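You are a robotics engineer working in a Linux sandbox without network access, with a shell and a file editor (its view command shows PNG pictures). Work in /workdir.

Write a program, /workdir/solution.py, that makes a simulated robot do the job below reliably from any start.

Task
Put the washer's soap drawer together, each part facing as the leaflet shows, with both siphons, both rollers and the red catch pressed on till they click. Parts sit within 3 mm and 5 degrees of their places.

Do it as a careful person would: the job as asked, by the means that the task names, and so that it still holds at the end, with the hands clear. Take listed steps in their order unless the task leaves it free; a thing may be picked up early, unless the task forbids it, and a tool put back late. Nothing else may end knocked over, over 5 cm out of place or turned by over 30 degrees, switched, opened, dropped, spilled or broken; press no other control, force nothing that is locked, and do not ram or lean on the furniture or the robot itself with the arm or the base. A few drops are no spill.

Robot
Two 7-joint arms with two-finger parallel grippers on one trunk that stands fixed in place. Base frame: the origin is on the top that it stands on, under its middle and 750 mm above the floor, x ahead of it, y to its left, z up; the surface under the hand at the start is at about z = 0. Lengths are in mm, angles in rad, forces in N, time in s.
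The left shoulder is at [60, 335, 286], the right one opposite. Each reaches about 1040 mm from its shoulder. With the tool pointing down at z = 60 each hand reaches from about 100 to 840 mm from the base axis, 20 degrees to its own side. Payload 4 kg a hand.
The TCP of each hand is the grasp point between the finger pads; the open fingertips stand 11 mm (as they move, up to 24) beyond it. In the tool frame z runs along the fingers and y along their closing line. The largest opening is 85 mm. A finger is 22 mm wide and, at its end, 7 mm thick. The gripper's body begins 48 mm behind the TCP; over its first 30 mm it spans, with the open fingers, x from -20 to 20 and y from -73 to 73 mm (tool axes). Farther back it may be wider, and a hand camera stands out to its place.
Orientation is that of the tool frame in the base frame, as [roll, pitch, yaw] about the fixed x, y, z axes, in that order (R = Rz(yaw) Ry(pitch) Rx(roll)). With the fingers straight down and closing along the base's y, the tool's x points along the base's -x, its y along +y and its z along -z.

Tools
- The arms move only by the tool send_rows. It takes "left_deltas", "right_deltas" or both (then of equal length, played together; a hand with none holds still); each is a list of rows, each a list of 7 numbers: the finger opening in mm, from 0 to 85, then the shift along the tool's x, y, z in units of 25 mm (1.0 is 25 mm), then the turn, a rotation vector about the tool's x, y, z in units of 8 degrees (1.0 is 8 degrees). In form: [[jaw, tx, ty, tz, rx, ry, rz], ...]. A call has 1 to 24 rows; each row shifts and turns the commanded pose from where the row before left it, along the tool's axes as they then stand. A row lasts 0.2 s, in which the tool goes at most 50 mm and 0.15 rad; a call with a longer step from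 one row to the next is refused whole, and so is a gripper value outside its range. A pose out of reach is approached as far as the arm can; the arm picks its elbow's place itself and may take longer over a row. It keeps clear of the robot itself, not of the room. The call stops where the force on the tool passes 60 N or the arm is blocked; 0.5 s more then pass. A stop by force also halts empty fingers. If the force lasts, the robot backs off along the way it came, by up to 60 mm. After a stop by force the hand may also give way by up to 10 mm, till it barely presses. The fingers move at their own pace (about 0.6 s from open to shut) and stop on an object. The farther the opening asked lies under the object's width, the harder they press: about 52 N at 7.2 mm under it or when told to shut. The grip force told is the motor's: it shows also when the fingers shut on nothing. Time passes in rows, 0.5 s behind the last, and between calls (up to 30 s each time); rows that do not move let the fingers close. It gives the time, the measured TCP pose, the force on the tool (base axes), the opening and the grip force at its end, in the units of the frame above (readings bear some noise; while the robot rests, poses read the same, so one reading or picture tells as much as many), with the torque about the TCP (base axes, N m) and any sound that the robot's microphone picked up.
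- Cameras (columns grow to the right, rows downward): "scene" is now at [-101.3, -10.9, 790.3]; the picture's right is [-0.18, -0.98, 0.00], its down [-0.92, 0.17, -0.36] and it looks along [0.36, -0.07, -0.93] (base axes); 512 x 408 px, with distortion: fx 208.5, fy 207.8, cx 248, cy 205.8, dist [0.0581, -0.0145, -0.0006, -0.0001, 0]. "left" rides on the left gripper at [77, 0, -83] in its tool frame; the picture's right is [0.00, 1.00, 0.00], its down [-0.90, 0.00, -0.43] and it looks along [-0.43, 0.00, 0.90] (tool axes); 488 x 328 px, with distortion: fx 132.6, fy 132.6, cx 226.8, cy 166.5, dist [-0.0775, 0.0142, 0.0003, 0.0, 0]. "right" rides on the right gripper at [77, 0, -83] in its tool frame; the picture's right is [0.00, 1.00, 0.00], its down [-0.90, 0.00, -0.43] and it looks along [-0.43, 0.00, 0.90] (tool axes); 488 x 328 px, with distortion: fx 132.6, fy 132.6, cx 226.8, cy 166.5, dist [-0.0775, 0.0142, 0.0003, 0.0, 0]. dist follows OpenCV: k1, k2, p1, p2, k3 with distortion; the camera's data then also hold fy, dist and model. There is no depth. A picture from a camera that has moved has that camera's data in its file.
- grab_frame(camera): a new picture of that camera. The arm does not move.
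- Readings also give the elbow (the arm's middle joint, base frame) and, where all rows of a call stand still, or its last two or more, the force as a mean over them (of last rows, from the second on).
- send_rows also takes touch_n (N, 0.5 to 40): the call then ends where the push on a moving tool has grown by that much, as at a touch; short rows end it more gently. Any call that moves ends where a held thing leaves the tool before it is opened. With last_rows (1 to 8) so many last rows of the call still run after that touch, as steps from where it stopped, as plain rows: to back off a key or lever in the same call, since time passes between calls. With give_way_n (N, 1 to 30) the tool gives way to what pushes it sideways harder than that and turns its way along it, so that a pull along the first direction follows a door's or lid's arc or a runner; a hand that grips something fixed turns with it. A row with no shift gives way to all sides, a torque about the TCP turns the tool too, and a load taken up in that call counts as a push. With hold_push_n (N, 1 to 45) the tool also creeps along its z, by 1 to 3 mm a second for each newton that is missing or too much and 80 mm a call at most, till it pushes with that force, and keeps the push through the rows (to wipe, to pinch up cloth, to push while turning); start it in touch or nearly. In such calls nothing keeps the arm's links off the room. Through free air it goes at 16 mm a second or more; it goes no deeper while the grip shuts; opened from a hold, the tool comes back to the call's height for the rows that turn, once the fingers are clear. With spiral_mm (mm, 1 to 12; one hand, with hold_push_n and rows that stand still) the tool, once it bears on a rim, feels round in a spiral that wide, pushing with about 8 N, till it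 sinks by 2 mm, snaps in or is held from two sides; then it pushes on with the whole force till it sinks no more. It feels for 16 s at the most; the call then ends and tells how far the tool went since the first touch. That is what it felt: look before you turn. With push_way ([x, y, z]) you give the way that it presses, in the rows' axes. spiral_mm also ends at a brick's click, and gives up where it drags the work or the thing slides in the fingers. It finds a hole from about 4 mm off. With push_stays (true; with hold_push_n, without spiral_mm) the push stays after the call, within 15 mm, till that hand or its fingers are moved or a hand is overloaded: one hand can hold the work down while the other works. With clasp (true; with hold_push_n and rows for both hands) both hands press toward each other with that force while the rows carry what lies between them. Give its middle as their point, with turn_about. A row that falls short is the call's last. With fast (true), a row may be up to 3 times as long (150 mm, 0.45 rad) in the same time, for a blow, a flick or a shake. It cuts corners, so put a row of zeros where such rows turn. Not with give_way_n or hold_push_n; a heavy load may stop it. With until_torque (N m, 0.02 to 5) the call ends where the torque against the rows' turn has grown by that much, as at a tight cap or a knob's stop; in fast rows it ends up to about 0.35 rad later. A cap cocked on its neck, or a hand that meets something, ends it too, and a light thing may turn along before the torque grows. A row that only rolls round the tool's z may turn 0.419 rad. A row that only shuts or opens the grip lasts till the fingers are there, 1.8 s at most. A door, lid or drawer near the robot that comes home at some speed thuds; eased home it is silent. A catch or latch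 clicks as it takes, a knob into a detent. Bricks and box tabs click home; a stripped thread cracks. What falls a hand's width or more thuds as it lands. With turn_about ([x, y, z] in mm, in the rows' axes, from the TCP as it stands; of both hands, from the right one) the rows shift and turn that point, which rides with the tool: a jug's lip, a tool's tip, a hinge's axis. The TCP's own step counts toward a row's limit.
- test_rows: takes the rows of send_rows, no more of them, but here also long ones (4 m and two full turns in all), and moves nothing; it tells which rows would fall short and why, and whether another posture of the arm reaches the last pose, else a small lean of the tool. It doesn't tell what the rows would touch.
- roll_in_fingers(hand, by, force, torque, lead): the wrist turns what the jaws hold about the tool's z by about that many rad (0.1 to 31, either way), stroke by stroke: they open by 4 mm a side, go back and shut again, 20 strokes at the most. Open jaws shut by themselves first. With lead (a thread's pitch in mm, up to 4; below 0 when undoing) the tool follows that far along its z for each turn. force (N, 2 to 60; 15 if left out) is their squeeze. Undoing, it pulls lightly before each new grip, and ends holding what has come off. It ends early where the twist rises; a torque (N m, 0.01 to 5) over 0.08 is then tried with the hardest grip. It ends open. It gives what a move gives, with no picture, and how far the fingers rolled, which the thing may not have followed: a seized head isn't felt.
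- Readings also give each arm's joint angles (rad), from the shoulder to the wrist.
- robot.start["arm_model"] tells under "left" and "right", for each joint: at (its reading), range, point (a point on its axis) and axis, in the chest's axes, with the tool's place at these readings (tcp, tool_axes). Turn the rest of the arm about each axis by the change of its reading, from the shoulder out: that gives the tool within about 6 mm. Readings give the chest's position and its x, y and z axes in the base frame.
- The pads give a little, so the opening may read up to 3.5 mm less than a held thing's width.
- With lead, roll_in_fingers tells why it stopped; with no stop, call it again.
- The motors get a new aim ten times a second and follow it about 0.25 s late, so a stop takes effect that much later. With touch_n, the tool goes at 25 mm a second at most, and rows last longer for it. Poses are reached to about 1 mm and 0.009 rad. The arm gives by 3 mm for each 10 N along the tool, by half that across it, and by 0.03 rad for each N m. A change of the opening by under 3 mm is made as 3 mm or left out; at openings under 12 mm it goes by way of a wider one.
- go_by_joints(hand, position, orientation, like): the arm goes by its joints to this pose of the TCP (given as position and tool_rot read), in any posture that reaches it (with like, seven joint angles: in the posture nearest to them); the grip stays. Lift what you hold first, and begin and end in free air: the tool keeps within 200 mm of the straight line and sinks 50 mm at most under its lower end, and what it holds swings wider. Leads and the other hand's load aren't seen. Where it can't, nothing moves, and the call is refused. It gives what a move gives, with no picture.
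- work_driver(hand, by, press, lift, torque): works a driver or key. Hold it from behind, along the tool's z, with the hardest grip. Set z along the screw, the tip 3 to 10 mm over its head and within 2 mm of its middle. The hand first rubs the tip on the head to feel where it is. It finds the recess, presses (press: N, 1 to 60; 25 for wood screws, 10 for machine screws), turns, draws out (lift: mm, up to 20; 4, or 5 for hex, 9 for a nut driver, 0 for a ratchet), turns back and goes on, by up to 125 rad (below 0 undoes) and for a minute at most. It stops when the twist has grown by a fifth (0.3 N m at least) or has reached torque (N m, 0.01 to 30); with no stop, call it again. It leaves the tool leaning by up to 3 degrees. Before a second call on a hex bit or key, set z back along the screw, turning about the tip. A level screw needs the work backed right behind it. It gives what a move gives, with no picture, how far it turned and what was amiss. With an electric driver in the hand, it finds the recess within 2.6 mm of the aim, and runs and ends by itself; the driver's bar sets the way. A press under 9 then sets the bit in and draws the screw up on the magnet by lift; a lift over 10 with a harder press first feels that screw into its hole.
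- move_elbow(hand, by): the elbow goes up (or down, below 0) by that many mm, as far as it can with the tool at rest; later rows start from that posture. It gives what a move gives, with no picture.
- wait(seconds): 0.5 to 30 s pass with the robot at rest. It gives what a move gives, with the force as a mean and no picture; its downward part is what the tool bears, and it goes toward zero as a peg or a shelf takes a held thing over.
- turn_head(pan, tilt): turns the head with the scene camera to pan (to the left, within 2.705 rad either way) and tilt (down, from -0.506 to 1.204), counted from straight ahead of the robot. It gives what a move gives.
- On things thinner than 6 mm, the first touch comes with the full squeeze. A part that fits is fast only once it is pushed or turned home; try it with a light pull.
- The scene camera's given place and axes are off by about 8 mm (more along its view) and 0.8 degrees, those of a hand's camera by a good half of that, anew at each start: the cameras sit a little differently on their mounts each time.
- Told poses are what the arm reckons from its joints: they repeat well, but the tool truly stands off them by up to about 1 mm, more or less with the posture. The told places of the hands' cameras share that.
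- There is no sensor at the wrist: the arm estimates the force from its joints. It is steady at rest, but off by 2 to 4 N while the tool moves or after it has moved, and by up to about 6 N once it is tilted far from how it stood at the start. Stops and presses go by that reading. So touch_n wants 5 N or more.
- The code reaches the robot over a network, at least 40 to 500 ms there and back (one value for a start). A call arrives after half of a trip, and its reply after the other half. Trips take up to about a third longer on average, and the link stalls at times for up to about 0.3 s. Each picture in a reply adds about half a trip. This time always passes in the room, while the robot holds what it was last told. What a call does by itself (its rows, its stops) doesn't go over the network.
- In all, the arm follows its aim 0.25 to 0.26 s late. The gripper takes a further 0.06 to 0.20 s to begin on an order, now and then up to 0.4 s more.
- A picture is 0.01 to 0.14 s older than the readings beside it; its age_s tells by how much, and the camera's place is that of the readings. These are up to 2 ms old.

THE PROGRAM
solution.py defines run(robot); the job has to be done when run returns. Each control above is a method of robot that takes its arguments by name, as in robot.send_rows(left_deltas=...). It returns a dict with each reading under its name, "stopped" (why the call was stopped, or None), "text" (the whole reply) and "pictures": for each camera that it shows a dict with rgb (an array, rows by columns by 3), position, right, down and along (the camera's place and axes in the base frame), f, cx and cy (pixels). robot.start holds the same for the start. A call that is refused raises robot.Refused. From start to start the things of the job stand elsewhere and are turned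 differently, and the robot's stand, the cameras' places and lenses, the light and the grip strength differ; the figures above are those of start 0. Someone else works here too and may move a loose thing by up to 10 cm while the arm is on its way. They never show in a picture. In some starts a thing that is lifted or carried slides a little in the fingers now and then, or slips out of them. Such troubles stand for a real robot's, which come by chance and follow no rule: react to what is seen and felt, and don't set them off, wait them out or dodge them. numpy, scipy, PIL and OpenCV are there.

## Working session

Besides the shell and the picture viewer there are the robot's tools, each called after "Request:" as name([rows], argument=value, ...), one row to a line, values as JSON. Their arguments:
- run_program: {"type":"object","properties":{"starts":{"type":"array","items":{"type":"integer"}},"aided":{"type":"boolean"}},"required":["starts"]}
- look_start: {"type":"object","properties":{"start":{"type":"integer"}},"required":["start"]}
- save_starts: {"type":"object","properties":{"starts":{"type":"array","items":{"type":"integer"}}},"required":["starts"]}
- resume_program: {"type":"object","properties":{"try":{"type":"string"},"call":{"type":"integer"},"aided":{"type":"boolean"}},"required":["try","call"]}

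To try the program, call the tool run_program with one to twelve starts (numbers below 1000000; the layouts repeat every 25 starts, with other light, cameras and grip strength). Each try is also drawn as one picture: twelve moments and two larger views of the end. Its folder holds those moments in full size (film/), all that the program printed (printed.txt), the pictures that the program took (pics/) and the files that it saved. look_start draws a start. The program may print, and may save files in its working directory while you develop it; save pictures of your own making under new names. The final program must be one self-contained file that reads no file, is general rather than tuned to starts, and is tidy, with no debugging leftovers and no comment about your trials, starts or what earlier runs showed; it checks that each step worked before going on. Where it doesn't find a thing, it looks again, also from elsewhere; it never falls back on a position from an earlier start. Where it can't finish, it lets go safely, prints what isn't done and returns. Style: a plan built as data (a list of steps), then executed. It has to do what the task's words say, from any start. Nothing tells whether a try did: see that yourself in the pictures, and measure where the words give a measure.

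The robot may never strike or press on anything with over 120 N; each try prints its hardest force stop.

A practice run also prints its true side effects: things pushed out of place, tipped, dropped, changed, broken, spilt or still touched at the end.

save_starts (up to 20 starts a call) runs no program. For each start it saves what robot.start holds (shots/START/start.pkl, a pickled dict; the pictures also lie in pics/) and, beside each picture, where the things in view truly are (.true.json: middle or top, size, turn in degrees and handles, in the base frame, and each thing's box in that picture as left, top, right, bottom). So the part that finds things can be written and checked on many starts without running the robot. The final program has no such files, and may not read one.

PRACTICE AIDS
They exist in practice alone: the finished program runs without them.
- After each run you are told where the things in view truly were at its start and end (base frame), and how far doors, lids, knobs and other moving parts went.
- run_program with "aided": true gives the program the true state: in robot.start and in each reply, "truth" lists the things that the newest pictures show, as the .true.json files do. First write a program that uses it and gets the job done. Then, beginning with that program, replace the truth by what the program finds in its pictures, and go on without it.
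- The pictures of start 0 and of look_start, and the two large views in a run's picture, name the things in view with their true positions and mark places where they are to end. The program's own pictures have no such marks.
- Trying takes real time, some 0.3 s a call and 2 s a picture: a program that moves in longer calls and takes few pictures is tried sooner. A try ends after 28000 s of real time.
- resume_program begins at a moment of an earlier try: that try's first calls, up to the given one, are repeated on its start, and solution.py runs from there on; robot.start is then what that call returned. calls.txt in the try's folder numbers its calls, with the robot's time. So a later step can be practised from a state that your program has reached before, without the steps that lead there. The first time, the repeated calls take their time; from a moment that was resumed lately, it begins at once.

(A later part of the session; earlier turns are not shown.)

```bash
cd /workdir && ls && wc -l s_*.py dbg.py hook_*.py && cat s_kin.py s_shape.py s_see.py
```

```text
bak3
bak4
body0.pkl
body1.pkl
c1.py
c2.py
c3.py
c4.py
c5.py
c6.py
d1.py
d2.py
dbg.py
dev.py
fk.py
g1.py
g2.py
he24.pkl
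hook_common.py
hook_data.py
k1.py
k2.py
k3.py
lib0.py
log.txt
m_body.py
m_body2.py
m_body3.py
m_parts.py
m_trim.py
m_trim2.py
main.py
meas.py
mk.sh
o.png
ov.py
pics
runs
s_arm.py
s_bench.py
s_find.py
s_job.py
s_kin.py
s_parts.py
s_see.py
s_shape.py
shots
sm.py
solution.py
start0
t1.py
t2.py
tab.py
tools.py
v
  168 s_arm.py
  217 s_bench.py
  194 s_find.py
  245 s_job.py
  139 s_kin.py
   79 s_parts.py
  302 s_see.py
  180 s_shape.py
  104 dbg.py
   17 hook_common.py
   14 hook_data.py
 1659 total
import collections
import contextlib
import functools
import itertools
import re
from dataclasses import dataclass

import cv2
import numpy as np
from scipy.spatial.transform import Rotation

HANDS = ("left", "right")
UP = np.array([0.0, 0.0, 1.0])


# ---------------------------------------------------------------- geometry

def frame(place=(0, 0, 0), turn=None):
    """A 4x4 pose from a position and a rotation matrix."""
    pose = np.eye(4)
    pose[:3, 3] = place
    if turn is not None:
        pose[:3, :3] = turn
    return pose


def turned(axis, degrees):
    return frame(turn=Rotation.from_euler(axis, degrees, degrees=True).as_matrix())


def flat(x, y, z, yaw):
    return frame((x, y, z)) @ turned("z", yaw)


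def nudge(change):
    """The pose of a shift (mm) and a rotation vector (degrees)."""
    return frame(change[:3], cv2.Rodrigues(np.radians(np.asarray(change[3:], float)))[0])


def apart(a, b):
    """Shift and rotation vector that lead from pose a to pose b, in a's axes."""
    step = inv(a) @ b
    return np.r_[step[:3, 3], Rotation.from_matrix(step[:3, :3]).as_rotvec(degrees=True)]


def inv(pose):
    return frame(-pose[:3, :3].T @ pose[:3, 3], pose[:3, :3].T)


def carry(pose, points):
    return points @ pose[:3, :3].T + pose[:3, 3]


def raised(pose, height):
    return frame((0, 0, height)) @ pose


def yaw_of(pose):
    return np.degrees(np.arctan2(pose[1, 0], pose[0, 0]))


def lean_of(pose):
    return np.degrees(np.arccos(np.clip(pose[2, 2], -1, 1)))


def dot(a, b):
    return np.einsum("...i,...i->...", a, b)


def unit(vectors):
    return vectors / np.sqrt(dot(vectors, vectors) + 1e-20)[..., None]


POINTING_DOWN = turned("y", 180)


# ---------------------------------------------------------------- arm kinematics

class Chain:
    """Forward and inverse kinematics of one arm, for many postures at once."""

    def __init__(self, model, chest):
        self.at = np.array(model["at"])
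        self.limits = np.array(model["range"])
        self.points = carry(chest, np.array(model["point"]))
        self.axes = unit(np.array(model["axis"])) @ chest[:3, :3].T
        self.tool = chest @ frame(model["tcp"], Rotation.from_matrix(np.array(model["tool_axes"]).T).as_matrix())
        self.cross = np.array([np.cross(np.eye(3), axis) for axis in self.axes])

    def forward(self, joints):
        """Tool poses, joint places and joint axes for an array of postures."""
        change = np.atleast_2d(joints) - self.at
        turn = np.tile(np.eye(3), (len(change), 1, 1))
        shift = np.zeros((len(change), 3))
        points, axes = [], []
        for j, cross in enumerate(self.cross):
            points.append(turn @ self.points[j] + shift)
            axes.append(turn @ self.axes[j])
            angle = change[:, j, None, None]
            turn = turn @ (np.eye(3) + np.sin(angle) * cross + (1 - np.cos(angle)) * (cross @ cross))
            shift = points[-1] - turn @ self.points[j]
        tools = np.tile(np.eye(4), (len(change), 1, 1))
        tools[:, :3, :3] = turn @ self.tool[:3, :3]
        tools[:, :3, 3] = turn @ self.tool[:3, 3] + shift
        return tools, np.stack(points, 1), np.stack(axes, 1)

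    def inverse(self, tools, swivel=0.0):
        """Elbow-up postures for tool poses, with the third joint at `swivel`; NaN where there is none."""
        tools = np.asarray(tools).reshape(-1, 4, 4)
        straight = self.forward(np.zeros(7))
        corner = straight[1][0]
        upper, fore, hand = corner[3, 2] - corner[1, 2], corner[5, 2] - corner[3, 2], straight[0][0, 2, 3] - corner[5, 2]
        sense = straight[2][0, 0, 2]
        reach = tools[:, :3, 3] - hand * tools[:, :3, 2] - corner[1]
        span = np.linalg.norm(reach, axis=1)
        bend = np.arccos(np.clip((span ** 2 - upper ** 2 - fore ** 2) / (2 * upper * fore), -0.95, 0.995))
        azimuth = np.arctan2(reach[:, 1], reach[:, 0])
        joints = np.zeros((len(tools), 7))
        joints[:, 0] = sense * azimuth
        joints[:, 1] = np.arccos(reach[:, 2] / span) - np.arctan2(fore * np.sin(bend), upper + fore * np.cos(bend))
        joints[:, 3] = bend
        joints[:, 5] = np.pi - joints[:, 1] - bend
        joints[:, 6] = sense * (np.arctan2(tools[:, 1, 0], tools[:, 0, 0]) - azimuth)
        free = [0, 1, 3, 4, 5, 6]
        for k in range(14):
            joints[:, 2] = np.asarray(swivel) * min(1.0, k / 4)
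            now, points, axes = self.forward(joints)
            miss = np.c_[(tools[:, :3, 3] - now[:, :3, 3]) / 300,
                         0.5 * np.cross(now[:, :3, :3], tools[:, :3, :3], axis=1).sum(2)]
            slopes = np.concatenate([np.cross(axes, now[:, None, :3, 3] - points) / 300, axes], 2)[:, free]
            normal = slopes @ slopes.transpose(0, 2, 1) + 1e-4 * np.eye(6)
            joints[:, free] += np.clip(np.linalg.solve(normal, slopes @ miss[..., None])[..., 0], -0.4, 0.4)
        joints = (joints + np.pi) % (2 * np.pi) - np.pi
        joints[np.abs(miss).max(1) > 2e-3] = np.nan
        return joints

    def slack(self, joints):
        """How far (rad) each posture stays from the nearest end of a joint's range."""
        return np.nan_to_num(np.minimum(joints - self.limits[:, 0], self.limits[:, 1] - joints).min(-1), nan=-9)


# ---------------------------------------------------------------- shapes

class Shape:
    """A rigid thing made of boxes (x0, x1, y0, y1, z0, z1) and upright rods (x, y, radius, z0, z1).

    Walls are boxes whose top is lighter than their sides; bores are circles (x, y, radius, z, facing).
    """

    def __init__(self, boxes=(), rods=(), walls=(), bores=(), spacing=3.0):
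        blocks = np.array([*walls, *boxes], float).reshape(-1, 3, 2)
        self.low, self.high = blocks.min(2), blocks.max(2)
        self.rods = np.array(rods, float).reshape(-1, 5)
        self.spacing = spacing
        rows = [row for k in range(len(blocks)) for row in self._box_edges(k, k < len(walls))]
        for x, y, radius, z0, z1 in self.rods:
            rows += self._ring(x, y, radius, z0, -1, z1 - z0) + self._ring(x, y, radius, z1, 1, z1 - z0)
        rows = np.array(rows)
        point, side, cap = rows[:, :3], 0.2 * rows[:, 6:9], 0.2 * rows[:, 9:12]
        buried = np.any([self.gap(point + step) < 0 for step in (side + cap, side - cap, cap - side)], 0)
        holes = [row for x, y, radius, z, facing in bores for row in self._ring(x, y, radius, z, facing, 99)]
        self.edges = np.array([*rows[~buried], *holes])
        self.points = self.edges[:, :3]
        self.middle = (self.points.min(0) + self.points.max(0)) / 2
        self.radius = np.linalg.norm(self.points - self.middle, axis=1).max()

    def _box_edges(self, k, light_top):
        """Rows of: point, direction, the two faces' normals, those faces' widths, light-top flag."""
        low, size, axes = self.low[k], self.high[k] - self.low[k], np.eye(3)
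        for along, u, v in ((0, 1, 2), (1, 0, 2), (2, 0, 1)):
            count = max(1, round(size[along] / self.spacing))
            for a, b, i in np.ndindex(2, 2, count):
                point = low + size * ((i + 0.5) / count * axes[along] + a * axes[u] + b * axes[v])
                yield np.r_[point, axes[along], (2 * a - 1) * axes[u], (2 * b - 1) * axes[v],
                            size[v], size[u], light_top and v == 2 and b]

    def _ring(self, x, y, radius, z, facing, height):
        angles = np.linspace(0, 2 * np.pi, max(8, round(9 * radius / self.spacing)), endpoint=False)
        return [np.r_[x + radius * c, y + radius * s, z, -s, c, 0, c, s, 0, 0, 0, facing, height, 2 * radius, 0]
                for c, s in zip(np.cos(angles), np.sin(angles))]

    def open_edges(self):
        """The rows of `edges` that show from at least two of six places round about."""
        eyes = self.middle + 4 * self.radius * np.r_[np.eye(3), -np.eye(3)] + 0.7 * self.radius * UP
        return self.edges[np.sum([~self.hides(self.points, eye) for eye in eyes], 0) > 1]

    def skin(self):
        """Points spread over the surface, and their outward normals, each as long as its share of the area."""
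        pitch, rows, axes = 1 + self.radius / 9, [], np.eye(3)
        for low, size in zip(self.low, self.high - self.low):
            for w, u, v in ((0, 1, 2), (1, 0, 2), (2, 0, 1)):
                m, n = np.ceil(size[[u, v]] / pitch).astype(int)
                rows += [np.r_[low + size * (far * axes[w] + (i + 0.5) / m * axes[u] + (j + 0.5) / n * axes[v]),
                               (2 * far - 1) * axes[w] * size[u] * size[v] / (m * n)]
                         for far, i, j in np.ndindex(2, m, n)]
        for x, y, radius, z0, z1 in self.rods:
            m, n = np.ceil(np.array([2 * np.pi * radius, z1 - z0]) / pitch).astype(int)
            for angle in np.arange(m) * 2 * np.pi / m:
                out = radius * np.array([np.cos(angle), np.sin(angle), 0])
                rows += [np.r_[out + (x, y, z0 + (j + 0.5) / n * (z1 - z0)), out * 2 * np.pi * (z1 - z0) / (m * n)]
                         for j in range(n)]
                rows += [np.r_[share * out + (x, y, z), facing * UP * share / 1.2 * np.pi * radius ** 2 / m]
                         for share in (0.4, 0.8) for z, facing in ((z0, -1), (z1, 1))]
        rows = np.array(rows)
        rows = rows[self.gap(rows[:, :3] + 0.2 * unit(rows[:, 3:])) > 0]
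        return rows[:, :3], rows[:, 3:]

    def gap(self, points):
        """Distance of points from the surface, below 0 inside."""
        points = points[..., None, :]
        over = np.maximum(self.low - points, points - self.high)
        x, y, radius, z0, z1 = self.rods.T
        rod = np.stack([np.hypot(points[..., 0] - x, points[..., 1] - y) - radius,
                        np.maximum(z0 - points[..., 2], points[..., 2] - z1)], -1)
        gaps = [np.linalg.norm(np.maximum(part, 0), axis=-1) + np.minimum(part.max(-1), 0) for part in (over, rod)]
        return np.concatenate(gaps, -1).min(-1)

    def hides(self, points, eye, grow=-0.1):
        """Whether the shape lies between each point and the eye."""
        ray = eye - points
        ray = np.where(np.abs(ray) < 1e-6, 1e-6, ray)
        enter, leave = np.zeros((len(points), 1)), np.ones((len(points), 1))
        for axis in range(3):
            a = (self.low[:, axis] - grow - points[:, axis, None]) / ray[:, axis, None]
            b = (self.high[:, axis] + grow - points[:, axis, None]) / ray[:, axis, None]
            enter, leave = np.maximum(enter, np.minimum(a, b)), np.minimum(leave, np.maximum(a, b))
        hidden = (leave > enter).any(1)
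        for x, y, radius, z0, z1 in self.rods:
            offset = points[:, :2] - (x, y)
            square, half = (ray[:, :2] ** 2).sum(1), (offset * ray[:, :2]).sum(1)
            root = np.sqrt(np.maximum(half ** 2 - square * ((offset ** 2).sum(1) - (radius + grow) ** 2), 0))
            a, b = (z0 - grow - points[:, 2]) / ray[:, 2], (z1 + grow - points[:, 2]) / ray[:, 2]
            enter = np.maximum(np.maximum((-half - root) / square, np.minimum(a, b)), 0)
            hidden |= np.minimum(np.minimum((root - half) / square, np.maximum(a, b)), 1) > enter
        return hidden

    def outline(self, eye, focal):
        """Edge points that show from the eye: places, directions, outward normals and kinds.

        The kind is 1 on a contour, 0 on a crease, and 2 more at the light top of a wall.
        """
        edges = self.edges
        ray = eye - self.points
        scale = focal / (ray ** 2).sum(1)
        side, cap = (ray * edges[:, 6:9]).sum(1), (ray * edges[:, 9:12]).sum(1)
        side_px, cap_px = side * scale * edges[:, 12], cap * scale * edges[:, 13]
        contour = (side > 0) != (cap > 0)
        crease = (side_px > 3) & (cap_px > np.where(edges[:, 14] > 0, 1.2, 3))
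        keep = contour | crease
        outward = np.where((side > 0)[:, None] & contour[:, None], edges[:, 9:12], edges[:, 6:9])
        rows = [np.c_[edges[:, :6], outward, contour + 2 * edges[:, 14]][keep]]
        for x, y, radius, z0, z1 in self.rods:
            toward = eye[:2] - (x, y)
            if np.hypot(*toward) > 1.2 * radius:
                heights = np.arange(z0 + 1, z1, self.spacing / 1.5)
                for sign in (1, -1):
                    angle = np.arctan2(toward[1], toward[0]) + sign * np.arccos(radius / np.hypot(*toward))
                    c, s = np.cos(angle), np.sin(angle)
                    rows.append(np.array([[x + radius * c, y + radius * s, z, 0, 0, 1, c, s, 0, 1] for z in heights]))
        rows = np.concatenate(rows)
        rows = rows[~self.hides(rows[:, :3], eye)]
        return rows[:, :3], rows[:, 3:6], rows[:, 6:9], rows[:, 9].astype(int)


def fence(x0, x1, y0, y1, thick, z0, z1):
    return [(x0, x0 + thick, y0, y1, z0, z1), (x1 - thick, x1, y0, y1, z0, z1),
            (x0, x1, y0, y0 + thick, z0, z1), (x0, x1, y1 - thick, y1, z0, z1)]


def gate_shape(width):
    return Shape([(-width / 2, width / 2, -2, 2, 0, 55), (-13, 13, -2, 2, 55, 75)])


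def tip_reach(opening):
    """How far the fingertips stand beyond the TCP."""
    return 24 - 13 * (opening / 85) ** 2.5


@functools.lru_cache(maxsize=None)
def hand_shape(opening):
    """Fingers, links, gripper body and camera in the tool frame, for a whole number of mm of opening."""
    half, tip = opening / 2, tip_reach(opening)
    finger = [(11, half, half + 7, 37.5, 0), (8, half + 7, half + 14, 42, 14), (14, half, half + 22, 58, 37),
              (20, max(4, half - 14), half + 20, 90, 52), (12, half + 14, half + 36, 80, 42),
              (12, half + 14, 50 + half / 2, 80, 58)]
    boxes = [(-wide, wide, side * inner, side * outer, tip - back, tip - front)
             for wide, inner, outer, back, front in finger for side in (1, -1)]
    boxes += [(-20, 20, -64 - opening / 9, 64 + opening / 9, -78, -48), (-38, 38, -42, 42, -150, -78)]
    return Shape(boxes, spacing=8)


CAMERA_HOUSING = Shape([(45, 100, -50, 50, -120, -66)], spacing=20)
TRUNK = Shape(rods=[(0, 0, 48, 0, 60), (0, 0, 42, 60, 900)], spacing=25)
ARM_BASES = Shape(rods=[(60, 330, 50, 0, 340), (60, -330, 50, 0, 340)], spacing=25)

# The drawer's frame: origin under the middle of its box, y toward the rear, where the rollers go.
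BODY = Shape(
    walls=[*fence(-90, 90, -110, 110, 3, 0, 60), (-22, -19, -110, 110, 0, 60), (33, 36, -110, 110, 0, 60),
< truncated lines 370-420 >
..., 0, 0)) < (200, 450, 1)).all(1)]
        tones = np.concatenate([view.sample(view.tones, view.project(ground[view.shows(ground, others)])[:, None])[:, 0]
                                for view in views])
        self.table = np.percentile(tones, (70, 30, 50), axis=0).diagonal()
        for _ in range(5):
            self.table = np.median(tones[unlikeness(tones - self.table, "table") < 8], 0)


def unlikeness(tones, colour):
    middle, spread = COLOURS[colour]
    return (((tones - middle) / spread) ** 2).sum(-1)


class View:
    """One picture of a hand camera, with the hand's state and the balls that enclose the arms at that time."""

    def __init__(self, picture, lens, tool, opening, limbs):
        self.rgb = np.asarray(picture["rgb"], np.float32)
        axes = np.stack([picture["right"], picture["down"], picture["along"]], 1)
        self.told = frame(picture["position"], Rotation.from_matrix(axes).as_matrix())
        self.focal = np.array([picture["f"], picture.get("fy", picture["f"])])
        self.centre = np.array([picture["cx"], picture["cy"]])
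        self.dist = np.array(picture.get("dist", np.zeros(5)), float)
        self.lens, self.tool, self.opening, self.limbs = lens, tool, opening, limbs

    def tones(self):
        """Each pixel's tint (green to red), coolness (yellow to blue) and brightness, as logarithms."""
        mix = np.array([[1, -1.45, 0.45], [0, -1, 1], [1 / 3, 1 / 3, 1 / 3]], np.float32)
        return np.log(cv2.GaussianBlur(self.rgb, None, 0.8) + 6) @ mix.T

    def grain(self):
        """Each pixel's edge strength, times the cosine and the sine of twice the edge's direction."""
        image = np.sqrt(cv2.GaussianBlur(self.rgb, None, 0.9) + 10)
        dx, dy = cv2.Sobel(image, -1, 1, 0) / 8, cv2.Sobel(image, -1, 0, 1) / 8
        grain = np.stack([dot(dx, dx) - dot(dy, dy), 2 * dot(dx, dy)], -1)
        return grain / (np.linalg.norm(grain, axis=2, keepdims=True) + 0.09)

    def rays(self):
        """The directions of every second pixel, in the camera's frame."""
        pixels = np.mgrid[:self.rgb.shape[0]:2, :self.rgb.shape[1]:2][::-1].reshape(2, -1).T
        plain = cv2.undistortPoints(((pixels - self.centre) / self.focal)[:, None], np.eye(3), self.dist)[:, 0]
        return unit(np.c_[plain, np.ones(len(plain))])

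    @property
    def pose(self):
        return self.told @ nudge(self.lens.mount)

    def pixels(self, points):
        """Pixel places of points given in the camera's frame."""
        depth = np.maximum(points[..., 2], 1e-3)
        x, y = np.clip(points[..., 0] / depth, -3, 3), np.clip(points[..., 1] / depth, -3, 3)
        k1, k2, p1, p2, k3 = self.dist.tolist()
        r2 = x * x + y * y
        radial = 1 + r2 * (k1 + r2 * (k2 + r2 * k3))
        bent = np.stack([x * radial + 2 * p1 * x * y + p2 * (r2 + 2 * x * x),
                         y * radial + p1 * (r2 + 2 * y * y) + 2 * p2 * x * y], -1)
        return bent * self.focal.astype(bent.dtype) + self.centre.astype(bent.dtype)

    def project(self, points):
        return self.pixels(carry(inv(self.pose), points))

    def hidden(self, points, others, grow=0.8):
        """Which points lie behind the robot or one of the other things."""
        eye = self.pose[:3, 3]
        rays, lengths = unit(points - eye), np.linalg.norm(points - eye, axis=1)

        def meets(centre, radius):
            along = rays @ (centre - eye)
            nearest = np.clip(along, 0, lengths)
            return ((centre - eye) ** 2).sum() - nearest * (2 * along - nearest) < radius ** 2

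        hidden = np.zeros(len(points), bool)
        for centre, radius in self.limbs:
            hidden |= meets(centre, radius)
        for shape, pose in [(hand_shape(round(self.opening)), self.tool), (TRUNK, frame()), (ARM_BASES, frame()), *others]:
            near = ~hidden & meets(carry(pose, shape.middle), shape.radius + grow + 1)
            if near.any():
                hidden[near] = shape.hides(carry(inv(pose), points[near]), carry(inv(pose), eye), grow)
        return hidden

    def shows(self, points, others):
        seen = carry(inv(self.pose), points)
        pixels = self.pixels(seen)
        shown = (seen[:, 2] > 20) & ((pixels > 4) & (pixels < np.array(self.rgb.shape[1::-1]) - 5)).all(1)
        shown[shown] = ~self.hidden(points[shown], others)
        return shown

    def evidence(self, colour, others):
        """Two maps, blank on the robot and the other things: the colour's likeness, and the grain by blur.

        The likeness is 1 where the colour shows, -1 on the table or a tray, and about 0 in glare.
        """
        eye, rays = self.pose[:3, 3], self.rays @ self.pose[:3, :3].T
        rows, columns, _ = self.rgb.shape
        clear = ~self.hidden(eye + rays * (eye[2] / np.maximum(-rays[:, 2], 0.1))[:, None], others, 2)
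        clear = clear.reshape((rows + 1) // 2, -1).repeat(2, 0).repeat(2, 1)[:rows, :columns]
        tones = self.tones - self.lens.table
        ground = np.min([unlikeness(tones, name) for name in ("table", "tray") if name != colour], 0)
        likeness = np.clip((np.minimum(ground, 11) - unlikeness(tones, colour)) / 4, np.where(ground < 11, -1, -0.4), 1)
        likeness = np.where(self.rgb.max(2) > GLARE, np.maximum(likeness, 0.1), likeness)
        grains = {}
        for blur in set(BLURS):
            grain = cv2.GaussianBlur(self.grain * clear[..., None], None, blur) * (1 + blur ** 2 / 2) ** 0.5
            grains[blur] = grain / np.maximum(1, np.linalg.norm(grain, axis=2, keepdims=True))
        return np.float32(likeness * clear), grains

    def trace(self, shape, pose, others=()):
        """The shape's visible edge points: camera-frame places, pixels, pixel normals, slopes and kinds.

        A slope tells how many pixels the edge moves outward as its point moves by 1 mm along each camera axis.
        """
        camera = self.pose
        points, along, outward, kinds = shape.outline((inv(pose) @ camera)[:3, 3], self.focal[0])
        to_camera = inv(camera) @ pose
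        keep = self.shows(carry(pose, points), others) & (carry(pose, points)[:, 2] > -1.5)
        seen, turn = carry(to_camera, points[keep]), to_camera[:3, :3]
        pixels = self.pixels(seen)
        along, outward = along[keep] @ turn.T, outward[keep] @ turn.T
        across = unit(np.cross(seen, along))
        across *= np.where((across * outward).sum(1) < 0, -1, 1)[:, None]
        tangent = unit(self.pixels(seen + 0.1 * along) - pixels)
        normals = tangent[:, ::-1] * (1, -1)
        gain = ((self.pixels(seen + 0.1 * across) - pixels) * normals).sum(1) / 0.1
        return seen, pixels, normals * np.sign(gain)[:, None], across * np.abs(gain)[:, None], kinds[keep]

    def sample(self, image, pixels, mode=cv2.INTER_LINEAR):
        return cv2.remap(image, pixels.astype(np.float32), None, mode) if pixels.size else np.zeros((0, 1, 3))

    def edges_near(self, pixels, normals, light_inside, window):
        """Offset (px, outward) and contrast of the likeliest edge within the window round each point."""
        step = 0.25 if window < 3 else 0.5
        lag = round(1 / step)
        offsets = np.arange(-window - 1, window + 1.01, step)
        line = pixels[:, None] + offsets[:, None] * normals[:, None]
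        aside = (normals[:, ::-1] * (1, -1))[:, None]
        profile = sum(self.sample(self.rgb, line + k * aside, cv2.INTER_CUBIC) for k in (-1.2, 0, 1.2)) / 3
        change = profile[:, lag:] - profile[:, :-lag]
        offsets = offsets[:-lag] + 0.5
        size = np.sqrt((change ** 2).sum(2))
        peaks = (size[:, 1:-1] >= size[:, :-2]) & (size[:, 1:-1] > size[:, 2:])
        peaks &= ~light_inside[:, None] | (change[:, 1:-1].sum(2) < 0)
        contrast = size / np.sqrt(profile.mean((1, 2)) + 10)[:, None]
        merit = peaks * np.minimum(contrast[:, 1:-1], 4) * np.exp(-0.5 * (offsets[1:-1] / (0.6 * window)) ** 2)
        rows, best = np.arange(len(pixels)), merit.argmax(1) + 1
        before, top, after = (size[rows, best + k] for k in (-1, 0, 1))
        fine = 0.5 * step * (before - after) / np.minimum(before - 2 * top + after, -1e-6)
        found = merit.max(1) > 0
        return np.where(found, offsets[best] + fine, 0), found * contrast[rows, best]


FREE = np.array([20.0, 20, 20, 20, 20, 20])
STANDING = np.array([20.0, 20, 0.05, 0.02, 0.02, 20])
MOUNT_SPREAD = np.array([5.0, 5, 5, 0.5, 0.5, 0.5])
NARROW = (3, 2, 1.5, 1.5)
WIDE = (8, 6, 5, 4, *NARROW)
WIDEST = (24, 20, 16, 14, 12, 10, 8, *WIDE)


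def fit(shape, pose, views, spread, windows=NARROW, others=(), pivot=None, calibrate=False):
    """Moves a shape till its edges lie on those in the pictures; gives the pose and the share that matches.

    `spread` tells how far (mm, degrees) it may be off along and about the axes of `pivot`.
    With `calibrate`, the mount of the views' camera is fitted too.
    """
    pivot = pose @ frame(shape.middle) if pivot is None else pivot
    start, change, support = inv(pivot) @ pose, np.zeros(6), 0.0
    lens = views[0].lens
    spread = np.r_[spread, MOUNT_SPREAD if calibrate else np.full(6, 1e-4)]
    for window in windows:
        normal = np.diag(1 / spread ** 2)
        pull = -normal @ np.r_[change, lens.mount * calibrate]
        matched = count = 0
        for view in views:
            seen, pixels, normals, slopes, kinds = view.trace(shape, pose, others)
            if len(seen) < 4:
                continue
            offsets, contrast = view.edges_near(pixels, normals, kinds > 1, window)
            weights = np.clip(contrast / 0.5 - 0.8, 0, 1) / (1 + (offsets / (0.3 * window)) ** 2)
            to_pivot = inv(pivot @ nudge(change)) @ view.pose
            local = slopes @ to_pivot[:3, :3].T
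            rows = np.c_[local, np.radians(np.cross(carry(to_pivot, seen), local)),
                         -slopes, -np.radians(np.cross(seen, slopes))]
            normal += (rows * weights[:, None]).T @ rows
            pull += rows.T @ (weights * offsets)
            matched += ((contrast > 0.55) & (np.abs(offsets) < 0.8)).sum()
            count += len(seen)
        step = np.linalg.solve(normal, pull)
        change = change + step[:6]
        if calibrate:
            lens.mount = lens.mount + step[6:]
        pose, support = pivot @ nudge(change) @ start, matched / max(count, 12)
    return pose, support


def agreement(shape, poses, maps, blur=2, most=400):
    """Three shares for each pose: the colour fills the outline and ends there; edges run along it; it shows."""
    chance = np.random.default_rng(0)
    points, normals = (np.float32(values) for values in shape.skin)
    pick = chance.permutation(len(points))[:most]
    points = np.r_[points[pick], 1.2 * points[pick] - 0.2 * np.float32(shape.middle)]
    normals, inside = np.tile(normals[pick], (2, 1)), np.arange(len(points)) < len(pick)
    edges = np.float32(shape.open_edges[chance.permutation(len(shape.open_edges))[:2 * most]])
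    colour = shown = area = lined = length = 0
    for view, likeness, grains in maps:
        local = np.float32(inv(view.pose) @ poses)
        turn, shift = local[:, :3, :3].transpose(0, 2, 1), local[:, None, :3, 3]
        seen = points @ turn + shift
        shares = np.maximum(-dot(normals @ turn, seen), 0) / dot(seen, seen) ** 1.5
        values = view.sample(likeness, view.pixels(seen))
        colour += (shares * values) @ np.where(inside, 2, -1.44)
        shown += (shares * (values != 0)) @ inside
        area += shares @ inside
        seen = edges[:, :3] @ turn + shift
        pixels = view.pixels(seen)
        dx, dy = unit(view.pixels(seen + edges[:, 3:6] @ turn) - pixels).transpose(2, 0, 1)
        facing = np.minimum(dot(edges[:, 6:9] @ turn, seen), dot(edges[:, 9:12] @ turn, seen)) < 0
        shares = facing / dot(seen, seen) ** 0.5
        lined += dot(shares, dot(view.sample(grains[blur], pixels), np.stack([dy * dy - dx * dx, -2 * dx * dy], -1)))
        length += shares.sum(1)
    return np.minimum(colour, 1.5 * shown) / area, lined / length, shown / area


def merit(shape, poses, maps, blur=2, most=400):
    """One figure for each pose; the larger a thing is, the more its edges count against its colour."""
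    colour, lined, _ = agreement(shape, poses, maps, blur, most)
    return colour + (0.7 + shape.radius / 50) * lined


def placed(shape, rests, states):
    """Poses for rows of x and y of the shape's middle, the height of its foot, its yaw and its way of resting."""
    poses = np.tile(np.eye(4), (len(states), 1, 1))
    poses[:, :3, :3] = Rotation.from_euler("z", states[:, 3], degrees=True).as_matrix()
    poses[:, :3, 3] = states[:, :3]
    centred = [frame(-np.r_[carry(rest, shape.middle)[:2], carry(rest, shape.points)[:, 2].min()]) @ rest for rest in rests]
    return poses @ np.array(centred)[states[:, 4].astype(int)]


def search(shape, maps, rests, heights, ground, yaws, count=5):
    """The likeliest few poses of a shape that rests above the ground points, with its foot within the heights."""
    chance = np.random.default_rng(0)
    above = ground + (0, 0, np.mean(heights) + carry(rests[0], shape.middle)[2])
    votes = sum(view.sample(likeness, view.project(above)[:, None])[:, 0] for view, likeness, _ in maps)
    votes = np.maximum(votes / votes.max(initial=0.1), 0).astype(float) ** 2 + 0.002
    spots = chance.choice(ground[:, :2], 6000, p=votes / votes.sum())
    states = np.c_[spots, chance.uniform(*heights, len(spots)), chance.uniform(*yaws, len(spots)),
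                   chance.integers(len(rests), size=len(spots))]
    scores = merit(shape, placed(shape, rests, states), maps, BLURS[0], 50)
    states = distinct(states[np.argsort(-scores)], shape.radius / 5, 15 * count)
    for stride, blur in zip(np.geomspace(0.25, 0.03, len(BLURS)), BLURS):
        steps = chance.normal(size=(len(states), 14, 5)) * stride * (20 + shape.radius / 3, 20 + shape.radius / 3, 12, 50, 0)
        steps[:, 0] = 0
        tries = states[:, None] + steps
        tries[..., 2] = np.clip(tries[..., 2], *heights)
        scores = merit(shape, placed(shape, rests, tries.reshape(-1, 5)), maps, blur, 150).reshape(len(states), -1)
        states = tries[np.arange(len(states)), scores.argmax(1)][np.argsort(-scores.max(1))]
        states = distinct(states, shape.radius / 8, max(2 * count, int(0.8 * len(states))))
    return placed(shape, rests, states[:count])


def distinct(states, distance, count):
    """The first so many states that differ from those before them."""
    keys = np.c_[states[:, :2] / distance, np.cos(np.radians(states[:, 3])) * 3, np.sin(np.radians(states[:, 3])) * 3,
                 states[:, 4] * 9]
    kept, free = [], np.ones(len(states), bool)
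    while free.any() and len(kept) < count:
        kept.append(free.argmax())
        free &= np.linalg.norm(keys - keys[kept[-1]], axis=1) > 1
    return states[kept]
```

```bash
cd /workdir && cat s_parts.py s_arm.py
```

```text
# ---------------------------------------------------------------- the parts and the plan

@dataclass(frozen=True)
class Hold:
    """Where the pads take a part, in the part's frame."""
    width: float
    pinch: tuple        # the middle of the stretch between the pads
    depth: float        # the height of that stretch
    closing: float      # the closing line's turn from the part's y
    cost: float = 0

    def grasp(self, tilt):
        """The tool's pose on the part, leaning by `tilt` about the closing line."""
        lean = np.radians(tilt)
        beyond = (self.depth / 2 - 11 * abs(np.sin(lean))) / np.cos(lean)
        return (frame(self.pinch) @ turned("z", self.closing) @ turned("y", -tilt) @ POINTING_DOWN
                @ frame((0, 0, beyond - tip_reach(self.width))))


@dataclass(frozen=True, eq=False)
class Kind:
    """How one sort of thing rests, is held and is put in."""
    alike: tuple = (0,)             # the turns about its z that leave it the same
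    holds: tuple = ()
    entry: float = 0                # how far above its seat it first meets the drawer
    clicks: bool = False
    rests: tuple = (frame(),)       # the ways it can rest, the usual one first
    heights: tuple = (0, FLOOR)        # how high above the table it may rest
    lean: float = 0.02              # by how many degrees it may lean as it rests
    yaws: tuple = (0, 360)


ROUND = tuple(range(0, 360, 15))
BODIES, TRAYS = Kind(heights=(0, 0)), Kind((0, 180), heights=(0, 0))
LEAFLETS = Kind(rests=(LEAFLET_LEAN,), heights=(0, 0), yaws=(-160, -20))
SIPHONS = Kind(ROUND, (Hold(18.8, (0, 0, 30), 20, 0),), 27, True)
COVERS = Kind((0,), tuple(Hold(11.7, (0, 0, 13.5), 13, turn) for turn in (90, 270)), 8, heights=(0, 12), lean=10)
GATES = Kind((0, 180), (Hold(4, (0, 0, 67), 16, 0),), 56)
ROLLERS = Kind(ROUND, tuple(Hold(24, (0, 0, 14 - depth / 2), depth, 0, cost) for depth, cost in ((11.6, 0), (8, 2), (4.8, 5))), 11.5, True)
CATCHES = Kind((0,), tuple(Hold(24, (0, 0, 24), 12, turn) for turn in (90, 270)), 14, True)
PANELS = Kind((0,), tuple(Hold(17.8, (x, -20, 62), 24, turn, abs(x) / 10) for x in (0, -42, 42) for turn in (0, 180)), 39)


@dataclass(frozen=True)
class Step:
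    """One part, and its seat in the drawer's frame."""
    name: str
    colour: str
    shape: Shape
    kind: Kind
    seat: tuple
    corner: tuple = None            # the corner that goes in first, of a plate that fits snugly between walls


PLAN = [
    Step("softener siphon", "blue", SIPHON, SIPHONS, (7, 54.25, 8)),
    Step("bleach siphon", "yellow", SIPHON, SIPHONS, (7, -54.25, 8)),
    Step("softener cover", "blue", COVER, COVERS, (7, 54.25, 52), (25.5, -52, 0)),
    Step("bleach cover", "yellow", COVER, COVERS, (7, -54.25, 52), (25.5, 52, 0)),
    Step("wide gate", "green", WIDE_GATE, GATES, (-54.5, 30, 4)),
    Step("narrow gate", "slate", NARROW_GATE, GATES, (61.5, -20, 4)),
    Step("left roller", "black", ROLLER, ROLLERS, (-68, 127, 46)),
    Step("right roller", "black", ROLLER, ROLLERS, (68, 127, 46)),
    Step("release catch", "red", CATCH, CATCHES, (0, 123, 46)),
    Step("front panel", "grey", PANEL, PANELS, (0, -122, 1)),
]


@dataclass(eq=False)
class Thing:
    """Something on the table; `pose` is None while it isn't known, and `last` is then where it was."""
    name: str
    colour: str
    shape: Shape
    kind: Kind
    pose: np.ndarray = None
    last: np.ndarray = None


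# ---------------------------------------------------------------- one arm

LINK_BALLS = 8
FIRMEST_HOLD = 45       # N
STIFFNESS = 2.8         # N/mm


class Trouble(Exception):
    """Something didn't go as planned."""


class Blocked(Trouble):
    """An arm can't get to where it should."""

    def __init__(self, arm, reason):
        super().__init__(f"the {arm.name} arm is blocked: {reason}")
        self.arm = arm


class Arm:
    """One arm's readings, moves and camera."""

    def __init__(self, robot, name, readings):
        self.robot, self.name, self.readings = robot, name, readings
        chest = frame(readings["chest position"], np.array(readings["chest axes"]).T)
        self.chain = Chain(readings["arm_model"][name], chest)
        self.shoulder = self.chain.forward(np.zeros(7))[1][0, 1]
        self.lens = Lens()
        self.aim, self.jaw = self.tool, 85.0
        self.clicked = False
        self.load = self.hold = self.grasp = None

    def read(self, key):
        return np.array(self.readings[f"{self.name}_{key}"], float)

    @property
    def tool(self):
        return frame(self.read("position"), Rotation.from_euler("xyz", self.read("tool_rot")).as_matrix())

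    @property
    def joints(self):
        return self.read("joint angles")

    @property
    def opening(self):
        return float(self.read("width"))

    def call(self, control, **arguments):
        try:
            reply = control(**arguments)
        except self.robot.Refused as refusal:
            raise Blocked(self, refusal) from None
        self.readings.update(reply)
        for sound in re.findall(r"\b(snap|click|pop)\b", " ".join(re.findall("heard:.*", reply["text"]))):
            self.clicked = sound != "pop"
        return reply

    def send(self, rows, **options):
        reply = self.call(self.robot.send_rows, **{f"{self.name}_deltas": rows}, **options)
        if reply["stopped"] or "hold_push_n" in options:
            self.aim = self.tool
        return reply

    def still(self, count=1):
        return [[self.jaw, 0, 0, 0, 0, 0, 0]] * count

    def grip(self, opening):
        self.jaw = float(opening)
        return self.send(self.still())

    def glide(self, goal, pace=30.0, **options):
        """Moves the tool in a straight line, by at most `pace` mm a row; tells whether it was stopped."""
        off = apart(self.aim, self.tool)
        step = apart(self.aim @ nudge(off * (0.5 if np.linalg.norm(off[:3]) < 3 else 1)), goal)
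        count = int(max(1, np.ceil(np.linalg.norm(step[:3]) / pace), np.ceil(np.linalg.norm(step[3:]) / 6)))
        turn = Rotation.from_rotvec(np.outer(np.arange(count), step[3:] / count), degrees=True)
        rows = [[self.jaw, *map(float, shift / 25), *map(float, step[3:] / count / 8)]
                for shift in turn.inv().apply(step[:3] / count)]
        self.aim = goal
        if any(self.send(rows[first:first + 24], **options)["stopped"] for first in range(0, count, 24)):
            return True
        if np.abs(apart(self.tool, goal)).max() > 7:
            self.aim = self.tool
            raise Blocked(self, "it fell short")
        return False

    def settle(self, goal, within=0.45):
        """Goes to a pose nearby, and trims it by the readings."""
        for _ in range(3):
            miss = apart(self.tool, goal)
            if np.abs(miss[:3]).max() < within and np.abs(miss[3:]).max() < 0.7 * within:
                break
            self.glide(goal)

    def bear_down(self, force, **options):
        """Pushes straight down with that force for a moment, and then eases off where it has got to."""
        down = -self.tool[2, :3]
        self.send(self.still(8), hold_push_n=float(min(force, FIRMEST_HOLD)), push_way=down.tolist(), **options)
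        if force > FIRMEST_HOLD and not self.clicked:
            self.send([[self.jaw, *(down * (force - FIRMEST_HOLD) / STIFFNESS / 25).tolist(), 0, 0, 0], *self.still(3)])
        if force > 12:
            self.send(self.still(6), hold_push_n=7.0, push_way=down.tolist())
        with contextlib.suppress(Blocked):
            self.go(self.tool, self.joints)

    def go(self, goal, joints):
        reply = self.call(self.robot.go_by_joints, hand=self.name, position=goal[:3, 3].tolist(),
                          orientation=Rotation.from_matrix(goal[:3, :3]).as_euler("xyz").tolist(), like=joints.tolist())
        self.aim = self.tool
        return reply

    def swing(self, joints, halvings=3):
        """Goes to a posture joint by joint; where the robot won't, in halves, and the last bits in straight lines."""
        goal = self.chain.forward(joints)[0][0]
        try:
            stopped = self.go(goal, joints)["stopped"]
        except Blocked:
            if halvings and np.abs(joints - self.joints).max() > 0.5:
                self.swing((self.joints + joints) / 2, halvings - 1)
                return self.swing(joints, halvings - 1)
            stopped = self.glide(goal, touch_n=12)
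        if stopped:
            raise Blocked(self, "it met something")

    def held(self):
        """The shape and pose of what the hand holds, as a list."""
        return [(self.load.shape, self.tool @ inv(self.grasp))] if self.load else []

    def balls(self, joints, opening=None):
        """Centres (for each posture) and radii of balls that enclose the arm's links, then its hand.

        The hand is taken as it is, with its load, or else empty at the given opening.
        """
        tools, corners, _ = self.chain.forward(joints)
        share = np.array([0.25, 0.5, 0.75, 1])[:, None]
        centres = [corners[:, None, a] * (1 - share) + corners[:, None, b] * share for a, b in ((1, 3), (3, 5))]
        half = (self.opening if opening is None else opening) / 2
        pairs = [(0, half + 2, 11, 13), (0, half + 12, -22, 22), (0, 41 + half / 4, -62, 25), (73, 25, -93, 38)]
        hand = [(x, side * y, z, radius) for side in (1, -1) for x, y, z, radius in pairs]
        hand += [(0, 0, z, 46) for z in (-110, -175, -240, -310)]
        if self.load and opening is None:
            points = carry(inv(self.grasp), self.load.shape.points)
            hand += [(*point, 6) for point in points[::max(1, len(points) // 30)]]
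        hand = np.array(hand)
        centres.append(hand[:, :3] @ tools[:, :3, :3].transpose(0, 2, 1) + tools[:, None, :3, 3])
        return np.concatenate(centres, 1), np.r_[np.full(LINK_BALLS, 52), hand[:, 3]]


# ---------------------------------------------------------------- keeping clear

def clearance(shape, pose, others):
    """The least distance between a shape and others, up to 30 mm."""
    least = min(30.0, carry(pose, shape.points)[:, 2].min())
    for other, place in others:
        step = inv(place) @ pose
        for a, b, into in ((shape, other, step), (other, shape, inv(step))):
            points = carry(into, a.points)
            near = ((points > b.points.min(0) - least) & (points < b.points.max(0) + least)).all(1)
            least = min(least, b.gap(points[near]).min(initial=least))
            if least <= 0:
                return least
    return least


def hand_clearance(tool, opening, others):
    return min(clearance(hand_shape(round(opening)), tool, others), clearance(CAMERA_HOUSING, tool, others))
```

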